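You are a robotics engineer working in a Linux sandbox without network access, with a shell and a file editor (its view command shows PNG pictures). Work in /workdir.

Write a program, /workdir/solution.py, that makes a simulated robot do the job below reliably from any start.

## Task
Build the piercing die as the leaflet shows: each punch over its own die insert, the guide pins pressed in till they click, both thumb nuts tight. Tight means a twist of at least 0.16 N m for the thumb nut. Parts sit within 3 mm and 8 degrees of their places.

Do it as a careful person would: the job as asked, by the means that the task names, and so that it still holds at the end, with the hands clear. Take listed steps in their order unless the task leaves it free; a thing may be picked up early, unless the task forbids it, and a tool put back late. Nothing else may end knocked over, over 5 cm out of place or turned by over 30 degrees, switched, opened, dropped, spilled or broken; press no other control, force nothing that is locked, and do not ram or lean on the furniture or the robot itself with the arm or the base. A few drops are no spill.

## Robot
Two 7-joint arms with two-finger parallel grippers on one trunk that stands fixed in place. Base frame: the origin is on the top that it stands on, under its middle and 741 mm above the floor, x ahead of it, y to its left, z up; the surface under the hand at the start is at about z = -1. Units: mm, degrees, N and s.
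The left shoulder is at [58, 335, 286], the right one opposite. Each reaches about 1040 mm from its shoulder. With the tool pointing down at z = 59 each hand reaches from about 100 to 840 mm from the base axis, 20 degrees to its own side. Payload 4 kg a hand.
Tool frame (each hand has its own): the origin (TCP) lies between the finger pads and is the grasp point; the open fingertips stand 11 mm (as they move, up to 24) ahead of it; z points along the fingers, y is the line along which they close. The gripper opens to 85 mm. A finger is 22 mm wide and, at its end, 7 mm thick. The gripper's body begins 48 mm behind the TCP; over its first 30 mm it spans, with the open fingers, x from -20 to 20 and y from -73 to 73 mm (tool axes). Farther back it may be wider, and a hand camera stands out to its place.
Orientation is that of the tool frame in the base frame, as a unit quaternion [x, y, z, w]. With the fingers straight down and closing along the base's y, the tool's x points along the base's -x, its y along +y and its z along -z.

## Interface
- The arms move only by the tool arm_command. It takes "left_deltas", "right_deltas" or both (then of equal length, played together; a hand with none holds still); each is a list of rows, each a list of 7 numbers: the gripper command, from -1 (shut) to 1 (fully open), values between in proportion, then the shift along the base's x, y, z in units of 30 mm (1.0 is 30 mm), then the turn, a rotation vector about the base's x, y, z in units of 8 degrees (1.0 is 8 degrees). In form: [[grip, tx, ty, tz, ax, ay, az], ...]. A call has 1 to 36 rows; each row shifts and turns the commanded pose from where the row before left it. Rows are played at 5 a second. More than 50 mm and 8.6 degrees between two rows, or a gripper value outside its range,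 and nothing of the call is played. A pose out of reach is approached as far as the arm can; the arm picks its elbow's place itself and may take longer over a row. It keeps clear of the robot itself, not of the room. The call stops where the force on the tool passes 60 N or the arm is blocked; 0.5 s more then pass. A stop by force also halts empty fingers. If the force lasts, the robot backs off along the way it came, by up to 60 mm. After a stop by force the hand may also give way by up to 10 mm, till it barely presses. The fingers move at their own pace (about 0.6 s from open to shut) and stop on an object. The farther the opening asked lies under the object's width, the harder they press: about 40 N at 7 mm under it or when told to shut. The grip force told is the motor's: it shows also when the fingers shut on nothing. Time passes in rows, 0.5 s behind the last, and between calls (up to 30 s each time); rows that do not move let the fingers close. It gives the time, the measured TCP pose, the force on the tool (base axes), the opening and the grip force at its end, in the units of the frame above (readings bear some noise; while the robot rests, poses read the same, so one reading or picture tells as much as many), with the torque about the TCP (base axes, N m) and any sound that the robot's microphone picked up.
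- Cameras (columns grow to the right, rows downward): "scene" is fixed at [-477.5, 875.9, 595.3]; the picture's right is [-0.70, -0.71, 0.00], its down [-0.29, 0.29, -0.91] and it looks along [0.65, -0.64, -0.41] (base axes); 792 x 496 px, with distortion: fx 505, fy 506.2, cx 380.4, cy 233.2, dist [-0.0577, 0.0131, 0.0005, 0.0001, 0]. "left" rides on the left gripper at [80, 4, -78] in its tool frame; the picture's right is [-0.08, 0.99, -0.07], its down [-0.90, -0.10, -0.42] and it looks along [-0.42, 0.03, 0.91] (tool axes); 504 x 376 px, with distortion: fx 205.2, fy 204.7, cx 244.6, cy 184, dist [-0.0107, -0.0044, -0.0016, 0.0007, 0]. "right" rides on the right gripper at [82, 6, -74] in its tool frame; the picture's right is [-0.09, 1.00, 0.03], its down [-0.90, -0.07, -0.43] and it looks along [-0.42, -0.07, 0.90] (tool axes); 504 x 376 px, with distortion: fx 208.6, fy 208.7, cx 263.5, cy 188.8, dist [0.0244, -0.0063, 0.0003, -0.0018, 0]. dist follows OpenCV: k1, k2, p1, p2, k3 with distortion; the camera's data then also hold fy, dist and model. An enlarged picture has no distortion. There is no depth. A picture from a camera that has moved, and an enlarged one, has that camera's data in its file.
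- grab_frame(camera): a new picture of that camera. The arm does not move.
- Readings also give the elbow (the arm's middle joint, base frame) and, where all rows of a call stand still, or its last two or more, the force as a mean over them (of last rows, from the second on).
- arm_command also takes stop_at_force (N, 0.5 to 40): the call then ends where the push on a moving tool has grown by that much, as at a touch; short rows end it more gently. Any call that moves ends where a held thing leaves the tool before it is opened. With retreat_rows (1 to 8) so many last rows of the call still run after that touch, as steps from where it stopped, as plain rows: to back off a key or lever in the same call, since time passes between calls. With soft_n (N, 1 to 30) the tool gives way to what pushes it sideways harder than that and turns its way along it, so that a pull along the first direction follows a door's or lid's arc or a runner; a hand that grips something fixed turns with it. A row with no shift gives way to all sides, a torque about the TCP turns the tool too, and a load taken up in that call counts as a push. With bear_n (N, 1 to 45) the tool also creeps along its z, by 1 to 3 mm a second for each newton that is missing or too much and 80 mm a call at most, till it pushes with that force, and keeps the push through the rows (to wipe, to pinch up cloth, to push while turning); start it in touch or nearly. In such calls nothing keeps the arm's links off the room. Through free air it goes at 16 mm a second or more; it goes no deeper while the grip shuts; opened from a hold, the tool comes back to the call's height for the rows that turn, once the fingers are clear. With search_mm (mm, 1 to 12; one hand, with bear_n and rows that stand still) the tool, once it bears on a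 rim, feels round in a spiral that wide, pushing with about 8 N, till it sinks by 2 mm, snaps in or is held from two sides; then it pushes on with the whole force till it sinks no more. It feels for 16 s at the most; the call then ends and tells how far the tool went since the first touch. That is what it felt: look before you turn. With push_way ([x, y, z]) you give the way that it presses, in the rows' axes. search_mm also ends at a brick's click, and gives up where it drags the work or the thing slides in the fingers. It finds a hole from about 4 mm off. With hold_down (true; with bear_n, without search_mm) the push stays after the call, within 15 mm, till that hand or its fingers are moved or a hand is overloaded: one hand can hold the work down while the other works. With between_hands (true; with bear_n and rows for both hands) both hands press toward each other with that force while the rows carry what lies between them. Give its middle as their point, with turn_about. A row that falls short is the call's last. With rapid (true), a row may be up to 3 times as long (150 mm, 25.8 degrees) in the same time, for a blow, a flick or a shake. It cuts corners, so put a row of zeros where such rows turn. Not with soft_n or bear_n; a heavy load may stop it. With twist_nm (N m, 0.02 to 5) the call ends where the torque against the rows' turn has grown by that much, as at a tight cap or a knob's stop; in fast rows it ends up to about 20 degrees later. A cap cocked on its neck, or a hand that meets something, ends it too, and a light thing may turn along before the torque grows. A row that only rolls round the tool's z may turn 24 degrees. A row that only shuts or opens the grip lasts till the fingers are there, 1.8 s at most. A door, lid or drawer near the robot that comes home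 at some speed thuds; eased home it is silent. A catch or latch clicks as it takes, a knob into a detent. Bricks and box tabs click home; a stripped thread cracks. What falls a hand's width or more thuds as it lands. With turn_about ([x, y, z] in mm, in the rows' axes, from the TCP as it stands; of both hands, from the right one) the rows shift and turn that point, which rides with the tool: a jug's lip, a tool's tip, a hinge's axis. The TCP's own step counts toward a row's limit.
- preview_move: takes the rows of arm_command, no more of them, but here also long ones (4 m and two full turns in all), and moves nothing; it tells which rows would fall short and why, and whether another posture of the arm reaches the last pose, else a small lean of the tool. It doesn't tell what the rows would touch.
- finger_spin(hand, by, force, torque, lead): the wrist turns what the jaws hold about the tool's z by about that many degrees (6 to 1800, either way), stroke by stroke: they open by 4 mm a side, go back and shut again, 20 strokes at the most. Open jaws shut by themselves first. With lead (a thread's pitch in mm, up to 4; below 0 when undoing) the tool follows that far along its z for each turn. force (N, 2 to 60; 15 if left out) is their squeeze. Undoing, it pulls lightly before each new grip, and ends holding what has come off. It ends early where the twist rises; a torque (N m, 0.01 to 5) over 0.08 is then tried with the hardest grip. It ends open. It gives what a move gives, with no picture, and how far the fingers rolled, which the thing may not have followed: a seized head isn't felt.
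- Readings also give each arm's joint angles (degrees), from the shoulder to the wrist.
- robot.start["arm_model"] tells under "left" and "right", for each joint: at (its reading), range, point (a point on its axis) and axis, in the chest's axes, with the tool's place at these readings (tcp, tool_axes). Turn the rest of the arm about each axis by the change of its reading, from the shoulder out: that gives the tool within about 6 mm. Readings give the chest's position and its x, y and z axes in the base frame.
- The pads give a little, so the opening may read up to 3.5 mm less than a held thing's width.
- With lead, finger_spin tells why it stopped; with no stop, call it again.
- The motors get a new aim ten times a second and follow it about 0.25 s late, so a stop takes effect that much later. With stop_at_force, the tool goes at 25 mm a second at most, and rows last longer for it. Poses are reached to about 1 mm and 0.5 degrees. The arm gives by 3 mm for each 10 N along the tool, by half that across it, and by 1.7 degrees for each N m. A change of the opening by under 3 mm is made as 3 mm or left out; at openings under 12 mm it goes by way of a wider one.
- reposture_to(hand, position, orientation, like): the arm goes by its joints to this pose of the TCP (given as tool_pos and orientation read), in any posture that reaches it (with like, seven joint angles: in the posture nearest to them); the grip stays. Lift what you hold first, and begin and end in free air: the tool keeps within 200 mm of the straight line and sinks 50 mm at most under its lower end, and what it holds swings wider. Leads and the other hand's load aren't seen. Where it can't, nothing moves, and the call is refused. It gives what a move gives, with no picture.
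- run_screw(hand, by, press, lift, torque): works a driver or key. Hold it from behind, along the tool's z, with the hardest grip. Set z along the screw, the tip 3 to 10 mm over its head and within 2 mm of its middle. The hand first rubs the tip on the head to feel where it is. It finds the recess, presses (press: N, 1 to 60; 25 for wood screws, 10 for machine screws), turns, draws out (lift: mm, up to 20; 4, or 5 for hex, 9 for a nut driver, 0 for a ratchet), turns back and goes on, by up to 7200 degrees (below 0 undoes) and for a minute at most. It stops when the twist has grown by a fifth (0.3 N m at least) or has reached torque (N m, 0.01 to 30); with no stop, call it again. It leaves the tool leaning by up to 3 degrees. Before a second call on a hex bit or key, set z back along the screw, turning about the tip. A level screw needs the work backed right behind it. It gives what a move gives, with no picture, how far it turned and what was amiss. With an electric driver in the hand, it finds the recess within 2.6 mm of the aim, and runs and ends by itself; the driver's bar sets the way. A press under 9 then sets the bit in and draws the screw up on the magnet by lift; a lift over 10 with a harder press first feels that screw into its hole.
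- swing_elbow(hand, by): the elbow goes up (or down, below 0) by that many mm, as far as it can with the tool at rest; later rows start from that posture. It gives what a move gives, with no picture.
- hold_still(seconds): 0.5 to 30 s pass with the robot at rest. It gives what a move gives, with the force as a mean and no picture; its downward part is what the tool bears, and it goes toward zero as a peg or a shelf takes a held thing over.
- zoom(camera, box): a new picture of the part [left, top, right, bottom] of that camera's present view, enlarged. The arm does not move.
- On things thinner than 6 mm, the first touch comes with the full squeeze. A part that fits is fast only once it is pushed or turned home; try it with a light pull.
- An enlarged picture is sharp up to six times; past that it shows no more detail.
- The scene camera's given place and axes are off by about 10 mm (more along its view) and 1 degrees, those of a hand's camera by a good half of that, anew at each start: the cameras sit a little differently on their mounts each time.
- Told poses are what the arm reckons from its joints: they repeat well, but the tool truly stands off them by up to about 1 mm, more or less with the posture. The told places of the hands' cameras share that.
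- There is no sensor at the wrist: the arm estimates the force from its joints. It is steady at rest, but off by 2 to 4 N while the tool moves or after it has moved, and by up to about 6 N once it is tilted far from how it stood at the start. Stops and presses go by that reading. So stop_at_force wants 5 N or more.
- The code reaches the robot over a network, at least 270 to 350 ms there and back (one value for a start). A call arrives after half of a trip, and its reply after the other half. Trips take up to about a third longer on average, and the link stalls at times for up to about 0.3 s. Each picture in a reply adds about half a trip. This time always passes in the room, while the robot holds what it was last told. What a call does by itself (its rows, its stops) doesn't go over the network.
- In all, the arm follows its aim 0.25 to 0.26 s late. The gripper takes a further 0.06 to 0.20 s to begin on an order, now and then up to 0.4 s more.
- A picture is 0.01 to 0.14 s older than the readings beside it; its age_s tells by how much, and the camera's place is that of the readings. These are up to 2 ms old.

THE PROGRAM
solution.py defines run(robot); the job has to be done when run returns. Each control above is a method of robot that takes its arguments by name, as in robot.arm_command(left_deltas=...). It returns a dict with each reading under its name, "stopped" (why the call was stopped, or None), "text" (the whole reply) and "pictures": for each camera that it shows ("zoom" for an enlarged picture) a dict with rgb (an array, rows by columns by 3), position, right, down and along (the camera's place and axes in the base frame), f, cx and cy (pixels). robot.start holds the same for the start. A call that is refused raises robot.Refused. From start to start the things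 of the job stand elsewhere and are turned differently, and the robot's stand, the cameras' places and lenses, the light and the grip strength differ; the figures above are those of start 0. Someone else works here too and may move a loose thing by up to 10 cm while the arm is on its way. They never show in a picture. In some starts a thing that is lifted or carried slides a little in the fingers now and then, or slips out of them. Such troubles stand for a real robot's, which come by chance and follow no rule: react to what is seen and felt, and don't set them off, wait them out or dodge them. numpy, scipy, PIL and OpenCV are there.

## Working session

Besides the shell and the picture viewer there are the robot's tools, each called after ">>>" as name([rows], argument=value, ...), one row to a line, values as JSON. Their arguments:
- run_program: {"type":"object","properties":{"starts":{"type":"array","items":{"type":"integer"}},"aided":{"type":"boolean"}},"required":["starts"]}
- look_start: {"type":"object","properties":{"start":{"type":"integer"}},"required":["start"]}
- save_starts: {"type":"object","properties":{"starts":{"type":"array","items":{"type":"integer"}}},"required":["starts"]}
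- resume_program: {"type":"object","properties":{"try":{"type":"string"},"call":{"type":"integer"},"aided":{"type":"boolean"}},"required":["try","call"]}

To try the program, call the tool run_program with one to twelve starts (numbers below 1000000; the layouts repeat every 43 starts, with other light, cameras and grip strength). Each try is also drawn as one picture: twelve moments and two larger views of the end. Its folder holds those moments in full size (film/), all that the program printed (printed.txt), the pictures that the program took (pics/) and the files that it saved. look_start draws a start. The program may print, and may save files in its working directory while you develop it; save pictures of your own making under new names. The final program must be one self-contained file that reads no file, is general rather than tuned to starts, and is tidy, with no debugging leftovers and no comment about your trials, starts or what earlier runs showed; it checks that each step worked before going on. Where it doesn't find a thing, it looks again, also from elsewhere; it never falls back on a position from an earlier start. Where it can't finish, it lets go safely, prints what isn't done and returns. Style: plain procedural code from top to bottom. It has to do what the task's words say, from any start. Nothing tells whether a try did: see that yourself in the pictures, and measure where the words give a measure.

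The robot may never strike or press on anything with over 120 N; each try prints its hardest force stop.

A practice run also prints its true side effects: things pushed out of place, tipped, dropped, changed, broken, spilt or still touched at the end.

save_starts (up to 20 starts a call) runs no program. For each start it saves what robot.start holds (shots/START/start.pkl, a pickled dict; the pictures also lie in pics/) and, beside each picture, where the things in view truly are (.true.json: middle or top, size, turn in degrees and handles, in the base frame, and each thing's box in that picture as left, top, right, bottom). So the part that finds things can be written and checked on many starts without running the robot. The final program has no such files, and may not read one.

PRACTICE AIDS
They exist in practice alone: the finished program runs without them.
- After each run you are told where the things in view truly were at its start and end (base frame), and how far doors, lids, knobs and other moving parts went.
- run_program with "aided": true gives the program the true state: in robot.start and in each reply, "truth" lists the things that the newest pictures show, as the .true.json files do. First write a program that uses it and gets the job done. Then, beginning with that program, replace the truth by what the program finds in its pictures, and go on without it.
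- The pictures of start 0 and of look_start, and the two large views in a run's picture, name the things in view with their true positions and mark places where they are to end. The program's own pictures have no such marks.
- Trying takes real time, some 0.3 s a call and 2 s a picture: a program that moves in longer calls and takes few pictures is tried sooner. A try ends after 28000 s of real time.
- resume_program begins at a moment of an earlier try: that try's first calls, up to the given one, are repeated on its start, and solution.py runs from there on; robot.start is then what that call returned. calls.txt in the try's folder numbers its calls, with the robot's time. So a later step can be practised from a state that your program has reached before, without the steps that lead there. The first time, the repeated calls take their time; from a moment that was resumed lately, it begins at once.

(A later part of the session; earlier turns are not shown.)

View /tmp/m.png

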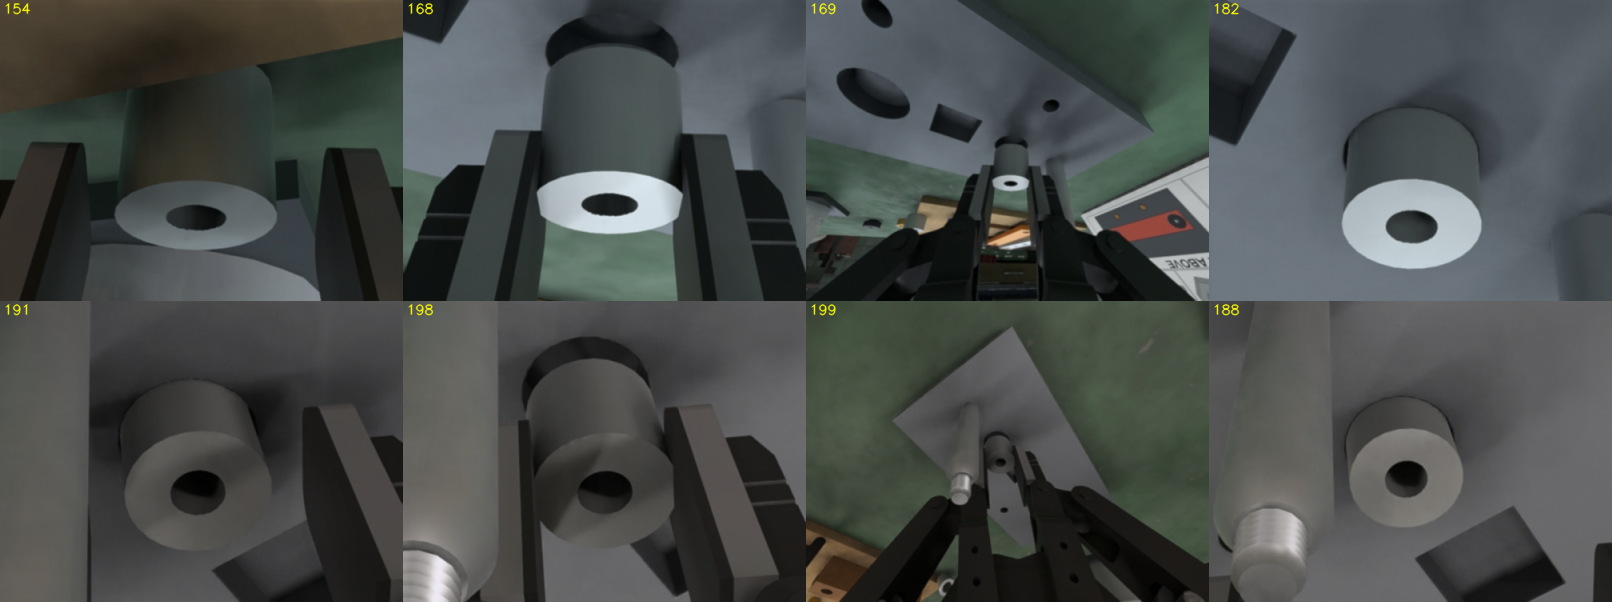

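```bash
cd /workdir && ls . src dev runs && wc -l src/*.py && cat src/a_head.py src/b_geom.py src/b_shapes.py
```

```text
.:
dev
pics
runs
shots
solution.py
src
start0

dev:
base0.py
base1.py
c5.pkl
cal1.py
cal2.py
cal3.pkl
cal3.py
cal5.pkl
core.py
ed.py
exp1.py
fake.py
fing.py
fix5.pkl
hooks.py
lg.sh
lib.py
meas.py
meas2.py
meas3.py
mk.sh
mont.py
mos.py
rp.py
t1.py
t10.py
t2.py
t3.py
t4.py
t5.py
t6.py
t7.py
t8.py
t9.py
v0.py
why.py
world0.pkl
world1.pkl
world11.pkl
world12.pkl
world14.pkl
world15.pkl
world18.pkl
world19.pkl
world2.pkl
world3.pkl
world7.pkl
world9.pkl

runs:
002_start0
003_start0
004_start16
004_start43
004_start9
005_start0
005_start1
005_start11
005_start12
005_start14
005_start15
005_start18
005_start19
005_start2
005_start3
005_start7
005_start9
006_start11
007_start1
007_start12
007_start15
007_start18
007_start3
007_start9

src:
a_head.py
b_geom.py
b_shapes.py
c_robot.py
d_vision.py
e_calib.py
f_world.py
g_detect.py
h_plan.py
i_move.py
j_task.py
   45 src/a_head.py
   65 src/b_geom.py
  182 src/b_shapes.py
   66 src/c_robot.py
  189 src/d_vision.py
   53 src/e_calib.py
   48 src/f_world.py
  196 src/g_detect.py
  210 src/h_plan.py
  178 src/i_move.py
  315 src/j_task.py
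 1547 total
"""Builds the piercing die of the leaflet with a two-armed robot. Units: mm, degrees, N."""
from collections import Counter
from functools import lru_cache
from itertools import product

import cv2
import numpy as np
from scipy.spatial.transform import Rotation

HANDS = ('left', 'right')
SIDE = {'left': 1, 'right': -1}
SHOULDER = {'left': np.array([60.0, 330.0, 286.0]), 'right': np.array([60.0, -330.0, 286.0])}
JOINT_SENSE = {'left': np.array([-1, 1, 1, 1, 1, 1, 1]), 'right': np.array([1, 1, -1, 1, -1, 1, -1])}
UPPER_ARM, FOREARM, HAND_LENGTH = 420.8, 314.4, 309.6
JOINT_LOW = np.array([-82, -45, -90, 14, -140, 16, -163])
JOINT_HIGH = np.array([135, 100, 90, 142, 140, 113, 163])
ARM_ERROR = np.array([0.3, 0.3, 0.3, 0.06, 0.06, 0.06])
CAMERA_ERROR = np.array([6, 6, 6, 0.6, 0.6, 0.6, 0.4])
PAD_STRIP = np.array([(11.05, 1.5, -38.4), (11.05, 6.6, -38.4), (10.8, 6.6, -4.0), (10.8, 1.5, -4.0)])
CLUTTER_HEIGHT = 85
MAP_CORNER, MAP_SIZE, MAP_CELL = np.array([-200, -1050]), np.array([1100, 2100]), 5
HUES = {'white': (0.02, -0.03), 'red': (0.85, -0.1), 'brass': (0.2, -0.6), 'blue': (-0.24, 0.28),
        'orange': (0.48, -0.48), 'table': (-0.14, -0.14)}
COLOURS = ('black', 'white', 'red', 'brass', 'blue', 'orange')
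MAY_LOOK = {'orange': ('orange', 'brass')}
SCAN_BOXES = [[20 + 152 * i, 10 + 115 * j, 180 + 152 * i, 130 + 115 * j] for i in range(3) for j in range(2)]
SCAN_BOXES.append([150, 225, 354, 376])
HOVER = 42
STUD_TOP = 88.5
NUT_LEAD, NUT_TORQUE = 1.25, 0.25

# The leaflet's steps: the part, where its middle belongs in the shoe's frame, and the height of what it first enters.
STEPS = [('small insert', (-39, 0, -1), 0), ('square insert', (0, 0, -1), 0), ('large insert', (40, 0, -1), 0),
         ('guide pin', (-39, -42, 3), 0), ('guide pin', (39, -42, 3), 0),
         ('spacer', (-78, 0, 8), STUD_TOP), ('spacer', (78, 0, 8), STUD_TOP),
         ('stripper plate', (0, 0, 20), STUD_TOP),
         ('spring', (-78, 0, 36.5), STUD_TOP), ('spring', (78, 0, 36.5), STUD_TOP),
         ('holder plate', (0, 0, 54), STUD_TOP),
         ('small punch', (-39, 0, 44.5), 59), ('square punch', (0, 0, 44.5), 59), ('large punch', (40, 0, 44.5), 59),
         ('collar', (-78, 0, 65.2), STUD_TOP), ('collar', (78, 0, 65.2), STUD_TOP),
         ('backing plate', (0, 0, 75.3), STUD_TOP),
         ('thumb nut', (-78, 0, 86.3), STUD_TOP), ('thumb nut', (78, 0, 86.3), STUD_TOP)]
TRACE = []
UP = np.array([0.0, 0.0, 1.0])
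STATE = {}


# ---------------------------------------------------------------- geometry

def unit(v):
    return v / (np.linalg.norm(v, axis=-1, keepdims=True) + 1e-12)


def shift(x=0.0, y=0.0, z=0.0):
    """A pure translation as a 4 x 4 pose; arrays give a stack of poses."""
    offset = np.stack(np.broadcast_arrays(x, y, z), -1)
    pose = np.tile(np.eye(4), offset.shape[:-1] + (1, 1))
    pose[..., :3, 3] = offset
    return pose


def turn(x=0.0, y=0.0, z=0.0):
    """A rotation vector in degrees as a 4 x 4 pose; arrays give a stack of poses."""
    vector = np.stack(np.broadcast_arrays(x, y, z), -1).astype(float)
    pose = np.tile(np.eye(4), (vector.size // 3, 1, 1))
    pose[:, :3, :3] = Rotation.from_rotvec(vector.reshape(-1, 3), degrees=True).as_matrix()
    return pose.reshape(vector.shape[:-1] + (4, 4))


def apply(pose, points):
    return np.asarray(points) @ np.swapaxes(pose[..., :3, :3], -1, -2) + (
        pose[:3, 3] if pose.ndim == 2 else pose[..., None, :3, 3])


def local(pose, points):
    return (np.asarray(points) - pose[:3, 3]) @ pose[:3, :3]


def nudged(pose, step):
    """The pose shifted by step[:3] and turned about its own origin by step[3:], in base axes."""
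    moved = turn(*step[3:6]) @ pose
    moved[:3, 3] = pose[:3, 3] + step[:3]
    return moved


def step_between(start, end):
    rotation = Rotation.from_matrix(end[:3, :3] @ start[:3, :3].T)
    return np.r_[end[:3, 3] - start[:3, 3], rotation.as_rotvec(degrees=True)]


def angle_between(a, b):
    return np.degrees(np.arccos(np.clip((unit(a) * unit(b)).sum(-1), -1, 1)))


def joints_for(hand, tool):
    """Elbow-up joint angles, in the right-handed sense of tool_for, that give the tool pose(s)."""
    wrist = tool[..., :3, 3] - HAND_LENGTH * tool[..., :3, 2] - SHOULDER[hand]
    reach = np.linalg.norm(wrist, axis=-1)
    elbow = np.arccos(np.clip((reach ** 2 - UPPER_ARM ** 2 - FOREARM ** 2) / (2 * UPPER_ARM * FOREARM), -1, 1))
    lean = np.arccos(wrist[..., 2] / reach) - np.arctan2(FOREARM * np.sin(elbow), UPPER_ARM + FOREARM * np.cos(elbow))
    swing = np.arctan2(wrist[..., 1], wrist[..., 0])
    m = turn(y=-np.degrees(lean + elbow)) @ turn(z=-np.degrees(swing)) @ tool @ turn(z=180)
    return np.degrees(np.stack([swing, lean, 0 * lean, elbow, np.arctan2(m[..., 1, 2], m[..., 0, 2]),
                                np.arccos(np.clip(m[..., 2, 2], -1, 1)), np.arctan2(m[..., 2, 1], -m[..., 2, 0])], -1))


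def tool_for(hand, joints):
    q = np.asarray(joints, float).T
    return (shift(*SHOULDER[hand]) @ turn(z=q[0]) @ turn(y=q[1]) @ turn(z=q[2]) @ shift(z=UPPER_ARM) @ turn(y=q[3])
            @ turn(z=q[4]) @ shift(z=FOREARM) @ turn(y=q[5]) @ turn(z=q[6] + 180) @ shift(z=HAND_LENGTH))


# ---------------------------------------------------------------- shapes

def rod(radius, z0, z1, x=0.0, y=0.0, bevel=0.0):
    return (x, y, z0, z1, radius, 0.0, bevel)


def bar(half_x, half_y, z0, z1, x=0.0, y=0.0):
    return (x, y, z0, z1, half_x, half_y, 0.0)


def shape(colour, solids, holes=(), fold=0, flips=True):
    """The first solid is the one to grip. fold is the symmetry about z (0: round); flips: both ends are alike."""
    extent = max(np.hypot(np.hypot(abs(x) + a, abs(y) + b), max(-z0, z1)) for x, y, z0, z1, a, b, _ in solids)
    return dict(colour=colour, solids=list(solids), holes=list(holes), fold=fold, flips=flips, extent=extent,
                foot=min(solid[2] for solid in solids), top=max(solid[3] for solid in solids))


def ring(colour, radius, bore, height, bevel=0.0):
    return shape(colour, [rod(radius, -height / 2, height / 2, bevel=bevel)],
                 [rod(bore, -height / 2, height / 2, bevel=-bevel)])


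def pierced_plate(colour, height):
    ends = (-height / 2, height / 2)
    holes = [rod(7.3, *ends, x) for x in (-78, 40, 78)] + [rod(4.3, *ends, -39), bar(5.35, 5.35, *ends)]
    return shape(colour, [bar(95, 19, *ends)], holes, fold=1)


SHAPES = {
    'shoe': shape('grey', [bar(110, 60, -22, 0)] + [rod(7, 0, 76, x) for x in (-78, 78)]
                  + [rod(3.8, 76, 88, x) for x in (-78, 78)],
                  [rod(11.45, -12, 0, -39), bar(12.5, 12.5, -12, 0), rod(15.45, -12, 0, 40),
                   rod(4.4, -12, 0, -39, -42), rod(4.4, -12, 0, 39, -42)], fold=1),
    'parts board': shape('wood', [bar(165, 120, -12, 0), bar(75, 18, 0, 30, -69.5, -70), bar(50, 18, 0, 12, 85.5, -70)],
                         [rod(4.7, 0, 30, -124.5, -70), bar(5.8, 5.8, 0, 30, -69.5, -70), rod(7.7, 0, 30, -14.5, -70),
                          rod(4.9, 0, 12, 60.5, -70), rod(4.9, 0, 12, 110.5, -70)], fold=1),
    'plate board': shape('wood', [bar(165, 120, -12, 0)] + [bar(105, 4, 0, 8, 20, y) for y in (-60, 60)], fold=1),
    'leaflet': shape('white', [bar(148.5, 210, -2, 0, 148.5)], fold=1),
    'leaflet foot': shape('white', [bar(98, 210, 0, 6, 96)], fold=1),
    'arm base': shape('white', [bar(53, 50, -12, 0), rod(48, 0, 360), bar(15, 32, 0, 130, -45)], fold=1),
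    'post': shape('black', [rod(56, -12, 60), bar(100, 24, 80, 108, -10), bar(60, 45, 60, 108, -45),
                            bar(60, 18, 108, 900, -42)], fold=1),
    'small insert': ring('white', 11, 4.1, 22),
    'square insert': shape('white', [bar(12, 12, -11, 11)], [bar(5.1, 5.1, -11, 11)], fold=4),
    'large insert': ring('white', 15, 7.1, 22),
    'guide pin': shape('brass', [rod(7, -3, 11.9), rod(4, -11.5, -3), rod(3, -13, -11.5), rod(6.2, 11.9, 12.9)], flips=False),
    'spacer': ring('white', 12, 7.3, 16),
    'stripper plate': pierced_plate('blue', 8),
    'spring': ring('red', 13.5, 7.5, 25),
    'holder plate': pierced_plate('white', 10),
    'small punch': shape('black', [rod(8, 14.5, 26.5), rod(4, -26.5, 14.5)], flips=False),
    'square punch': shape('black', [bar(9, 9, 14.5, 26.5), bar(5, 5, -26.5, 14.5)], fold=4, flips=False),
    'large punch': shape('black', [rod(11, 14.5, 26.5), rod(7, -26.5, 14.5)], flips=False),
    'collar': ring('brass', 11.4, 7.3, 12.3),
    'backing plate': shape('orange', [bar(95, 19, -4, 4)], [rod(7.5, -4, 4, x) for x in (-78, 78)], fold=2),
    'thumb nut': shape('black', [rod(14.6, -3, 7), rod(9, -7, -3)], [rod(3.9, -7, 7)], flips=False),
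}


def crossing(prism, origin, ways):
    """Distances at which rays enter and leave a prism; a miss enters after it leaves."""
    x, y, z0, z1, a, b, _ = prism
    ways = np.where(np.abs(ways) < 1e-9, 1e-9, ways)
    origin = origin - (x, y, (z0 + z1) / 2)
    middle, half = -origin / ways, np.array([a, b, (z1 - z0) / 2]) / np.abs(ways)
    if b:
        return (middle - half).max(-1), (middle + half).min(-1)
    flat = np.hypot(ways[..., 0], ways[..., 1])
    nearest = -(origin[..., 0] * ways[..., 0] + origin[..., 1] * ways[..., 1]) / flat ** 2
    room = a * a - ((origin[..., 0] * ways[..., 1] - origin[..., 1] * ways[..., 0]) / flat) ** 2
    chord = np.sign(room) * np.sqrt(np.abs(room)) / flat
    return (np.maximum(nearest - chord, (middle - half)[..., 2]), np.minimum(nearest + chord, (middle + half)[..., 2]))


def first_hit(body, origin, ways):
    """Distance along each ray (base frame) to the body, infinite for a miss."""
    form = SHAPES[body['kind']]
    origin, ways = local(body['pose'], origin), ways @ body['pose'][:3, :3]
    holes = [crossing(hole, origin, ways) for hole in form['holes']]
    best = np.inf
    for solid in form['solids']:
        enter, leave = crossing(solid, origin, ways)
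        for hole_enter, hole_leave in holes:
            enter = np.where((hole_enter <= enter + 1e-3) & (hole_leave > enter), hole_leave, enter)
        best = np.where((leave > enter + 0.05) & (enter > 0), np.minimum(best, enter), best)
    return best


def distance_to(body, points):
    """Distance of each point (base frame) from a body, its holes counted as solid."""
    px, py, pz = np.moveaxis(local(body['pose'], points), -1, 0)
    best = np.inf
    for x, y, z0, z1, a, b, _ in SHAPES[body['kind']]['solids']:
        dx, dy = np.abs(px - x), np.abs(py - y)
        side = np.hypot(np.maximum(dx - a, 0), np.maximum(dy - b, 0)) if b else np.maximum(np.hypot(dx, dy) - a, 0)
        best = np.minimum(best, np.hypot(side, pz - np.clip(pz, z0, z1)))
    return best


@lru_cache(None)
def fixed_edges(kind, spacing):
    """Points and directions along the rims and corners of a shape, and the axis points of its rods."""
    points, ways, axes = [], [], [np.zeros((0, 4))]
    for prism in SHAPES[kind]['solids'] + SHAPES[kind]['holes']:
        x, y, z0, z1, a, b, bevel = prism
        levels = z0 + (z1 - z0) * fractions(z1 - z0, spacing)
        if b:
            corners = np.array([(a, b, 0), (-a, b, 0), (-a, -b, 0), (a, -b, 0)]) + (x, y, 0)
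            for corner, side in zip(corners, np.roll(corners, -1, 0) - corners):
                rims = [corner + t * side + (0, 0, z) for t in fractions(np.linalg.norm(side), spacing) for z in (z0, z1)]
                points += rims + [corner + (0, 0, z) for z in levels]
                ways += [unit(side)] * len(rims) + [UP] * len(levels)
            continue
        angles = 2 * np.pi * fractions(2 * np.pi * a, min(spacing, a))
        for radius, z in {(a - bevel, z0), (a, z0 + abs(bevel)), (a, z1 - abs(bevel)), (a - bevel, z1)}:
            points += [(x + radius * np.cos(t), y + radius * np.sin(t), z) for t in angles]
            ways += [(-np.sin(t), np.cos(t), 0) for t in angles]
        if prism in SHAPES[kind]['solids']:
            axes.append([(x, y, z, a) for z in levels])
    return np.array(points), np.array(ways), np.vstack(axes)


def fractions(length, spacing):
    count = max(1, round(length / spacing))
    return (np.arange(count) + 0.5) / count


def outline(body, eye, spacing, others=()):
    """Points and directions (base frame) of those edges of a body that can be seen from the eye."""
    points, ways, axes = fixed_edges(body['kind'], spacing)
    toward = local(body['pose'], eye)[:2] - axes[:, :2]
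    angle = np.arctan2(toward[:, 1], toward[:, 0]) + np.array([[-1], [1]]) * np.arccos(
        np.minimum(1, axes[:, 3] / (np.linalg.norm(toward, axis=1) + 1e-9)))
    flanks = (axes[:, :3] + axes[:, 3:] * np.stack([np.cos(angle), np.sin(angle), 0 * angle], -1)).reshape(-1, 3)
    points = apply(body['pose'], np.vstack([points, flanks]))
    ways = np.vstack([ways, np.tile(UP, (len(flanks), 1))]) @ body['pose'][:3, :3].T
    distance = np.linalg.norm(points - eye, axis=1)
    rays = (points - eye) / distance[:, None]
    seen = first_hit(body, eye, rays) > distance - 0.1
    for other in others:
        seen &= first_hit(other, eye, rays) > distance - 3
    return points[seen], ways[seen]


@lru_cache(None)
def prism_points(prism):
    x, y, z0, z1, a, b, _ = prism
    if b:
        return box_points((x - a, y - b, z0), (x + a, y + b, z1), max(7, b / 3, (z1 - z0) / 20))
    return np.array([(x + a * np.cos(t), y + a * np.sin(t), z) for t in np.radians(np.arange(0, 360, 15))
                     for z in np.linspace(z0, z1, 3 + int((z1 - z0) / 20))])


@lru_cache(None)
def skin(kind):
    """Points all over the outside of a shape."""
    return np.vstack([prism_points(solid) for solid in SHAPES[kind]['solids']])


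def box_points(low, high, spacing):
    """A lattice on the faces of a box."""
    ticks = [np.linspace(a, b, int(abs(b - a) / spacing) + 2) for a, b in zip(low, high)]
    points = np.stack(np.meshgrid(*ticks), -1).reshape(-1, 3)
    return points[(np.isclose(points, low) | np.isclose(points, high)).any(1)]


def fingertip(width):
    """How far the fingertips stand ahead of the TCP at an opening."""
    return np.sqrt(57.15 ** 2 - (width / 2 - 5.8) ** 2) - 32.6


def finger_boxes(width):
    """Opposite corners, in the tool frame, of the boxes that make up both fingers."""
    y, z = width / 2, fingertip(width)
    boxes = np.array([[(-11.2, y, z - 40), (11.2, y + 7, z)],
                      [(-7.5, y + 7, z - 42), (7.5, y + 14.5, z - 8)],
                      [(-13.5, y, z - 60), (13.5, y + 26, z - 38)],
                      [(-19.5, y, -50), (19.5, y + 15, z - 39)],
                      [(-19.5, 0, -90), (19.5, 63 + width / 8.5, -48)]])
    return np.vstack([boxes, boxes * (1, -1, 1)])
```

```bash
cd /workdir && cat src/c_robot.py src/j_task.py
```

```text
# ---------------------------------------------------------------- moving the arms

def call(control, **arguments):
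    """Uses one of the robot's controls and keeps its readings."""
    reply = getattr(STATE['robot'], control)(**arguments)
    STATE['readings'].update(reply)
    return reply


def tool_pose(hand):
    pose = shift(*STATE['readings'][hand + '_tool_pos'])
    pose[:3, :3] = Rotation.from_quat(STATE['readings'][hand + '_orientation']).as_matrix()
    return pose


def opening(hand):
    return STATE['readings'][hand + '_gripper_width']


def play(hand, steps, **options):
    """Plays steps of six numbers (mm and degrees, base axes) and returns the last reply."""
    grip = float(np.clip(STATE['grip'][hand] / 42.5 - 1, -1, 1))
    rows = [[grip] + (np.asarray(step) / (30, 30, 30, 8, 8, 8)).tolist() for step in steps]
    for first in range(0, len(rows), 36):
        reply = call('arm_command', **{hand + '_deltas': rows[first:first + 36]}, **options)
        if reply['stopped'] or 'out of reach' in reply['text']:
            break
    return reply


def follow(hand, poses, stride=40.0, rest=0, **options):
    """Takes the tool through the poses in straight lines, then rests for some rows."""
    steps = []
    for start, end in zip([tool_pose(hand), *poses], poses):
        step = step_between(start, end)
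        count = int(max(np.linalg.norm(step[:3]) / stride, np.linalg.norm(step[3:]) / 8.4)) + 1
        steps += [step / count] * count
    return play(hand, steps + [np.zeros(6)] * rest, **options)


def settle(hand, pose, tolerance=0.2):
    """Corrects the tool's pose until the readings agree with it."""
    for _ in range(5):
        step = step_between(tool_pose(hand), pose)
        if np.abs(step * (1, 1, 0.3, 1, 1, 1)).max() < tolerance:
            break
        play(hand, [step, np.zeros(6)])


def set_grip(hand, width):
    STATE['grip'][hand] = width
    return play(hand, [np.zeros(6)] * 2)


def reposture(hand, pose):
    """Goes to the pose by the joints, into the elbow-up posture."""
    return call('reposture_to', hand=hand, position=pose[:3, 3].tolist(),
                orientation=Rotation.from_matrix(pose[:3, :3]).as_quat().tolist(),
                like=(joints_for(hand, pose) * JOINT_SENSE[hand]).tolist())


def pointing(position, heading, tilt=0.0):
    """Tool pose with the camera on the side of the heading and the fingers tilted from plumb toward it."""
    return shift(*position) @ turn(z=heading) @ turn(x=180) @ turn(y=tilt)


# ---------------------------------------------------------------- handling one part

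def drop_stale(views):
    """Forgets the loose parts that the views no longer show where they were."""
    for part in list(STATE['loose']):
        forget(part)
        seen = refine(part, views, near(scene(), place_of(part), 70))
        if seen['length'] < 150 or seen['match'] > 0.45:
            STATE['loose'].append(part)


def seek(kind):
    """Looks for a missing part: closely where there are leads, then over the whole table, twice over."""
    for xs, first in (((210, 430), 470), ((150, 330, 500), 590), ((), 0)):
        for x, y, _ in STATE['leads'][:3]:
            if kind in missing_kinds():
                views = [view for dx, dy in ((60, 70), (-40, 0), (60, -70)) for view in scan(x + dx, y + dy, 320)]
                drop_stale(views)
                locate_shoe(views)
                find_parts(views, missing_kinds(), (max(x - 180, -30), y - 220), (x + 180, y + 220))
        STATE['leads'] = []
        if kind not in missing_kinds() or not xs:
            break
        views = survey(xs=xs, first=first)
        drop_stale(views)
        locate_shoe(views)
        STATE['leads'] = find_all_parts(views)


def locate_shoe(views, hiding=()):
    """Brings the shoe's place up to date; tells whether the views show it."""
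    shoe, slack = STATE['shoe'], (5, 5, 1, 0.01, 0.01, 3)
    seen = fit(shoe, views, (3, 2, 1.5, 1, 0.7), die()[1:] + list(hiding), slack)
    if seen['length'] > 300 and seen['match'] < 0.45:
        guesses = [dict(shoe, pose=shoe['pose'] @ turn(z=yaw)) for yaw in range(-45, 46, 3)]
        for guess in search(guesses, views[:4], (120, 120), 4)[:2]:
            riders = [moved(guess['pose'], part) for part in STATE['built']]
            other = fit(guess, views, (5, 3, 2, 1.5, 1, 0.7), riders + list(hiding), slack)
            seen = max(seen, other, key=lambda body: body['match'])
    if seen['length'] < 300 or seen['match'] < 0.35:
        return False
    STATE['shoe'] = seen
    return True


def recheck(part, views):
    """Brings a loose part's pose up to date; one that is gone is forgotten, and leaves a lead."""
    others = near(scene(part), place_of(part), 70)
    seen = refine(part, views, others, (2.5, 1.5, 1, 0.6, 0.4))
    if seen['match'] < 0.5:
        guess = search([part], views[:1], (12, 12), 1)[0]
        seen = max(seen, refine(guess, views, others, (1.5, 1, 0.6, 0.4)), key=lambda body: body['match'])
    if seen['match'] > 0.35:
        part.update(seen)
        return True
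    forget(part)
    STATE['leads'].insert(0, place_of(part))
    return False


def holding(hand):
    return bool(STATE['held']) and abs(opening(hand) - STATE['held']['width']) < 5


def let_go(hand):
    """Opens a little and draws straight up."""
    set_grip(hand, min(85, opening(hand) + 8))
    follow(hand, [shift(z=12) @ tool_pose(hand), shift(z=HOVER) @ tool_pose(hand)], stride=20)
    STATE['held'] = None


def pick_up(part, target):
    """Takes hold of a part so that it can go to the target. Returns the plan for that, or None."""
    views = []
    for _ in range(4):
        plan = plan_move(part['kind'], access_here(part), target)
        if not plan:
            return None
        hand, tool = plan['hand'], plan['source'] @ plan['grip']
        above = shift(z=HOVER) @ tool
        if views and np.abs(step_between(tool_pose(hand), above)).max() < 8:
            break
        if not travel(hand, above):
            return None
        set_grip(hand, min(85, plan['width'] + 30))
        views = [look_at(hand, part, 14)]
        if not recheck(part, views):
            return None
    else:
        return None
    part['pose'], STATE['grip'][hand] = plan['source'], plan['width'] + plan['gap']
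    follow(hand, [shift(z=22) @ tool], stride=10, rest=1)
    settle(hand, shift(z=22) @ tool, 0.4)
    follow(hand, [tool], stride=4, stop_at_force=8)
    if not recheck(part, views + [look_at(hand, part, 8)]) or not is_at(hand, tool):
        follow(hand, [above], stride=20)
        return None
    settle(hand, shift(*(part['pose'] - plan['source'])[:2, 3]) @ tool, 0.4)
    set_grip(hand, 0)
    nominal = np.linalg.inv(plan['grip'])
    offset = step_between(nominal, np.linalg.inv(tool_pose(hand)) @ part['pose']) * (1, 0, 1, 0, 1, 0)
    STATE['held'] = dict(kind=part['kind'], width=plan['width'], pose=nudged(nominal, offset))
    STATE['leads'] = [place_of(part)]
    forget(part)
    if not holding(hand):
        let_go(hand)
        return None
    follow(hand, [shift(z=10) @ tool_pose(hand), shift(z=HOVER) @ tool_pose(hand)], stride=20)
    return plan


def in_hand(hand):
    return moved(tool_pose(hand), STATE['held'])


def check_grip(hand):
    """Looks how the part sits between the fingers, where it may have slid. Tells whether it is still there."""
    if not holding(hand):
        return False
    held = STATE['held']
    view = moved(np.linalg.inv(tool_pose(hand)), look_at(hand, in_hand(hand), 10))
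    firm = fit(held, [view], (0.6, 0.4, 0.4), slack=(0.5, 0.3, 0.05, 0.05, 0.5, 0.3))
    starts = [nudged(held['pose'], np.array([x, 0, z, 0, 0, 0])) for x, z in ((0, 0), (-4, 0), (4, 0), (0, 5))]
    slid = max((fit(dict(held, pose=pose), [view], (4, 3, 2, 1.5, 1, 0.6, 0.4), slack=(8, 0.3, 8, 0.05, 20, 0.3))
                for pose in starts), key=lambda body: body['match'])
    STATE['held'] = slid if slid['match'] > firm['match'] + 0.1 else firm
    return holding(hand)


def tool_to_put(target):
    """The tool pose that brings the held part to the target."""
    return target @ np.linalg.inv(STATE['held']['pose'])


def lose(hand):
    """Notes that the part has left the fingers."""
    STATE['leads'].insert(0, place_of(in_hand(hand)))
    let_go(hand)


def put_down(hand, target):
    """Sets the held part down at a resting pose."""
    if not (travel(hand, shift(z=HOVER) @ tool_to_put(target)) and check_grip(hand)) and not holding(hand):
        return lose(hand)
    travel(hand, shift(z=15) @ tool_to_put(target))
    follow(hand, [shift(z=-2) @ tool_to_put(target)], stride=2, stop_at_force=6)
    STATE['loose'].append(in_hand(hand))
    return let_go(hand)


def set_aside(part, seat=None):
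    """Moves a part to a free spot; tells whether there was a way to try."""
    spot = access_to_spot(part, seat)
    plan = spot and pick_up(part, spot)
    if plan:
        put_down(plan['hand'], plan['target'])
    return bool(spot)


# ---------------------------------------------------------------- building

def look_at_shoe(hand):
    return locate_shoe([look_at(hand, STATE['shoe'], 20)], [in_hand(hand)] if STATE['held'] else [])


def height_over(hand, target):
    return place_of(in_hand(hand))[2] - (STATE['shoe']['pose'] @ target)[2, 3]


def line_up(hand, target, lift):
    """Brings the held part straight over its target (shoe frame), by sight."""
    for extra in (25, 6, 6, 6):
        goal = shift(z=lift + extra) @ tool_to_put(STATE['shoe']['pose'] @ target)
        if not (travel(hand, goal) and check_grip(hand) and look_at_shoe(hand)):
            return False
        goal = shift(z=lift + extra) @ tool_to_put(STATE['shoe']['pose'] @ target)
        if extra < 10 and is_at(hand, goal):
            settle(hand, shift(z=-2) @ goal)
            return True
    return False


def lower(hand, target, lift):
    """Lowers the held part until it is at its target, feeling for the way in where it is held up."""
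    for attempt in range(4):
        left = height_over(hand, target)
        if left < 2 or not holding(hand):
            break
        if attempt % 2:
            play(hand, [np.zeros(6)] * 2, bear_n=12, search_mm=2.5, push_way=[0, 0, -1])
        else:
            follow(hand, [shift(z=-left - 1) @ tool_pose(hand)], stride=2.5, stop_at_force=9)
    return holding(hand) and height_over(hand, target) < max(2, lift - 4 if STATE['held']['kind'] == 'guide pin' else 0)


def seen_in_place(hand, step):
    """The part of a step as it is seen on or over its place (shoe frame), or None."""
    kind, place, entry = step
    look_at_shoe(hand)
    part = dict(kind=kind, pose=STATE['shoe']['pose'] @ shift(*place))
    views = [look_at(hand, part, 12)]
    lifts = np.arange(0, min(entry - place[2] - SHAPES[kind]['foot'], 24) + 1, 3)
    fits = [fit(moved(shift(z=lift), part), views, (1.5, 1, 0.6, 0.4), die(), (0.05, 0.05, 3, 0.5, 0.5, 0.5))
            for lift in lifts]
    best = max(fits, key=lambda body: body['match'])
    return moved(np.linalg.inv(STATE['shoe']['pose']), best) if best['match'] > 0.4 else None


def press_pin(hand, step, force):
    """Presses on a pin's head with the shut fingers; tells whether it clicked."""
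    top = apply(STATE['shoe']['pose'], step[1]) + SHAPES['guide pin']['top'] * UP
    tools = np.array([pointing(top + fingertip(0) * UP, heading) for heading in range(0, 360, 15)])
    (cost, index), hand = min((roomiest(other, tools, 2.0 * (other != hand), hand_hull(0), boxed(scene())), other)
                              for other in HANDS)
    if np.isinf(cost):
        raise RuntimeError('no hand gets at the guide pin to press it')
    tool = np.linalg.inv(STATE['shoe']['pose']) @ tools[index]
    travel(hand, shift(z=HOVER) @ STATE['shoe']['pose'] @ tool)
    set_grip(hand, 0)
    look_at_shoe(hand)
    tool = STATE['shoe']['pose'] @ tool
    follow(hand, [shift(z=14) @ tool], stride=15)
    settle(hand, shift(z=14) @ tool, 0.4)
    replies = [follow(hand, [shift(z=-1) @ tool], stride=2, stop_at_force=7)]
    replies.append(play(hand, [np.zeros(6)] * 12, bear_n=force))
    follow(hand, [shift(z=HOVER) @ tool], stride=20)
    set_grip(hand, 40)
    return any('click' in reply['text'] for reply in replies)


def screw_on(hand, target):
    """Sets the held nut on its stud and turns it tight."""
    follow(hand, [shift(z=-10) @ tool_pose(hand)], stride=1.2, stop_at_force=6)
    for _ in range(4):
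        reply = call('finger_spin', hand=hand, by=1800, lead=NUT_LEAD, torque=NUT_TORQUE)
        if reply['stopped']:
            break
    return True


def fit_part(part, step, seat):
    """One try at putting a loose part in its place; tells whether it is there now."""
    kind, place, entry = step
    plan = pick_up(part, seat)
    if not plan:
        return False
    hand, target = plan['hand'], np.linalg.inv(STATE['shoe']['pose']) @ plan['target']
    lift = entry - SHAPES[kind]['foot'] - target[2, 3]
    for _ in range(3):
        if line_up(hand, target, lift) and (screw_on(hand, target) if kind == 'thumb nut' else lower(hand, target, lift)):
            break
        if not holding(hand):
            lose(hand)
            return False
        follow(hand, [shift(z=max(0, lift + 10 - height_over(hand, target))) @ tool_pose(hand)], stride=5)
    else:
        put_down(hand, plan['pick'] @ np.linalg.inv(plan['grip']))
        return False
    lose(hand)
    seen = seen_in_place(hand, step)
    for force in (35, 45, 45) if kind == 'guide pin' else ():
        if seen:
            clicked = press_pin(hand, step, force)
            seen = seen_in_place(STATE['busy'], step)
            if clicked:
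                break
    if seen and abs(place_of(seen)[2] - place[2]) > 1.5:
        STATE['loose'].append(moved(STATE['shoe']['pose'], seen))
        return False
    return bool(seen)


def do_step(step):
    """Keeps at one step of the leaflet until its part is in place."""
    kind = step[0]
    for _ in range(10):
        if kind in missing_kinds():
            seek(kind)
        parts = [part for part in STATE['loose'] if part['kind'] == kind]
        if not parts:
            raise RuntimeError(f'no {kind} was found')
        part = min(parts, key=lambda part: distance_to(STATE['shoe'], place_of(part)))
        seat = access_to_seat(part, step)
        if plan_move(kind, access_here(part), seat):
            if fit_part(part, step, seat):
                STATE['built'].append(dict(kind=kind, pose=shift(*step[1])))
                return
        elif not set_aside(part, seat):
            neighbours = sorted(near(STATE['loose'], place_of(part), 60), key=lambda other: distance_to(other, place_of(part)))
            if not any(set_aside(other) for other in neighbours[1:]):
                raise RuntimeError(f'the {kind} cannot be gripped where it is')
    raise RuntimeError(f'the {kind} would not go into its place')


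def run(robot):
    cv2.setNumThreads(1)
    STATE.update(robot=robot, readings=dict(robot.start), grip=dict.fromkeys(HANDS, 85), cameras={}, busy=None, held=None,
                 table=0.0, shoe=None, fixtures=[], loose=[], built=[], leads=[],
                 clutter=np.full(MAP_SIZE // MAP_CELL, np.inf))
    STATE['robot parts'] = [dict(kind='post', pose=shift())]
    for hand in HANDS:
        picture = robot.start['pictures'][hand]
        told = np.linalg.inv(tool_pose(hand)) @ camera_pose(picture)
        STATE['cameras'][hand] = dict(told=told, mount=told, scale=1.0, f=picture['f'], centre=(picture['cx'], picture['cy']))
        STATE['robot parts'].append(dict(kind='arm base', pose=shift(*SHOULDER[hand][:2])))
    try:
        explore()
        for step in STEPS:
            do_step(step)
        park()
        print('The die is built.')
    except (RuntimeError, robot.Refused) as trouble:
        print(f'Stopped: {trouble}. Not fitted:', ', '.join(kind for kind, _, _ in STEPS[len(STATE['built']):]))
```

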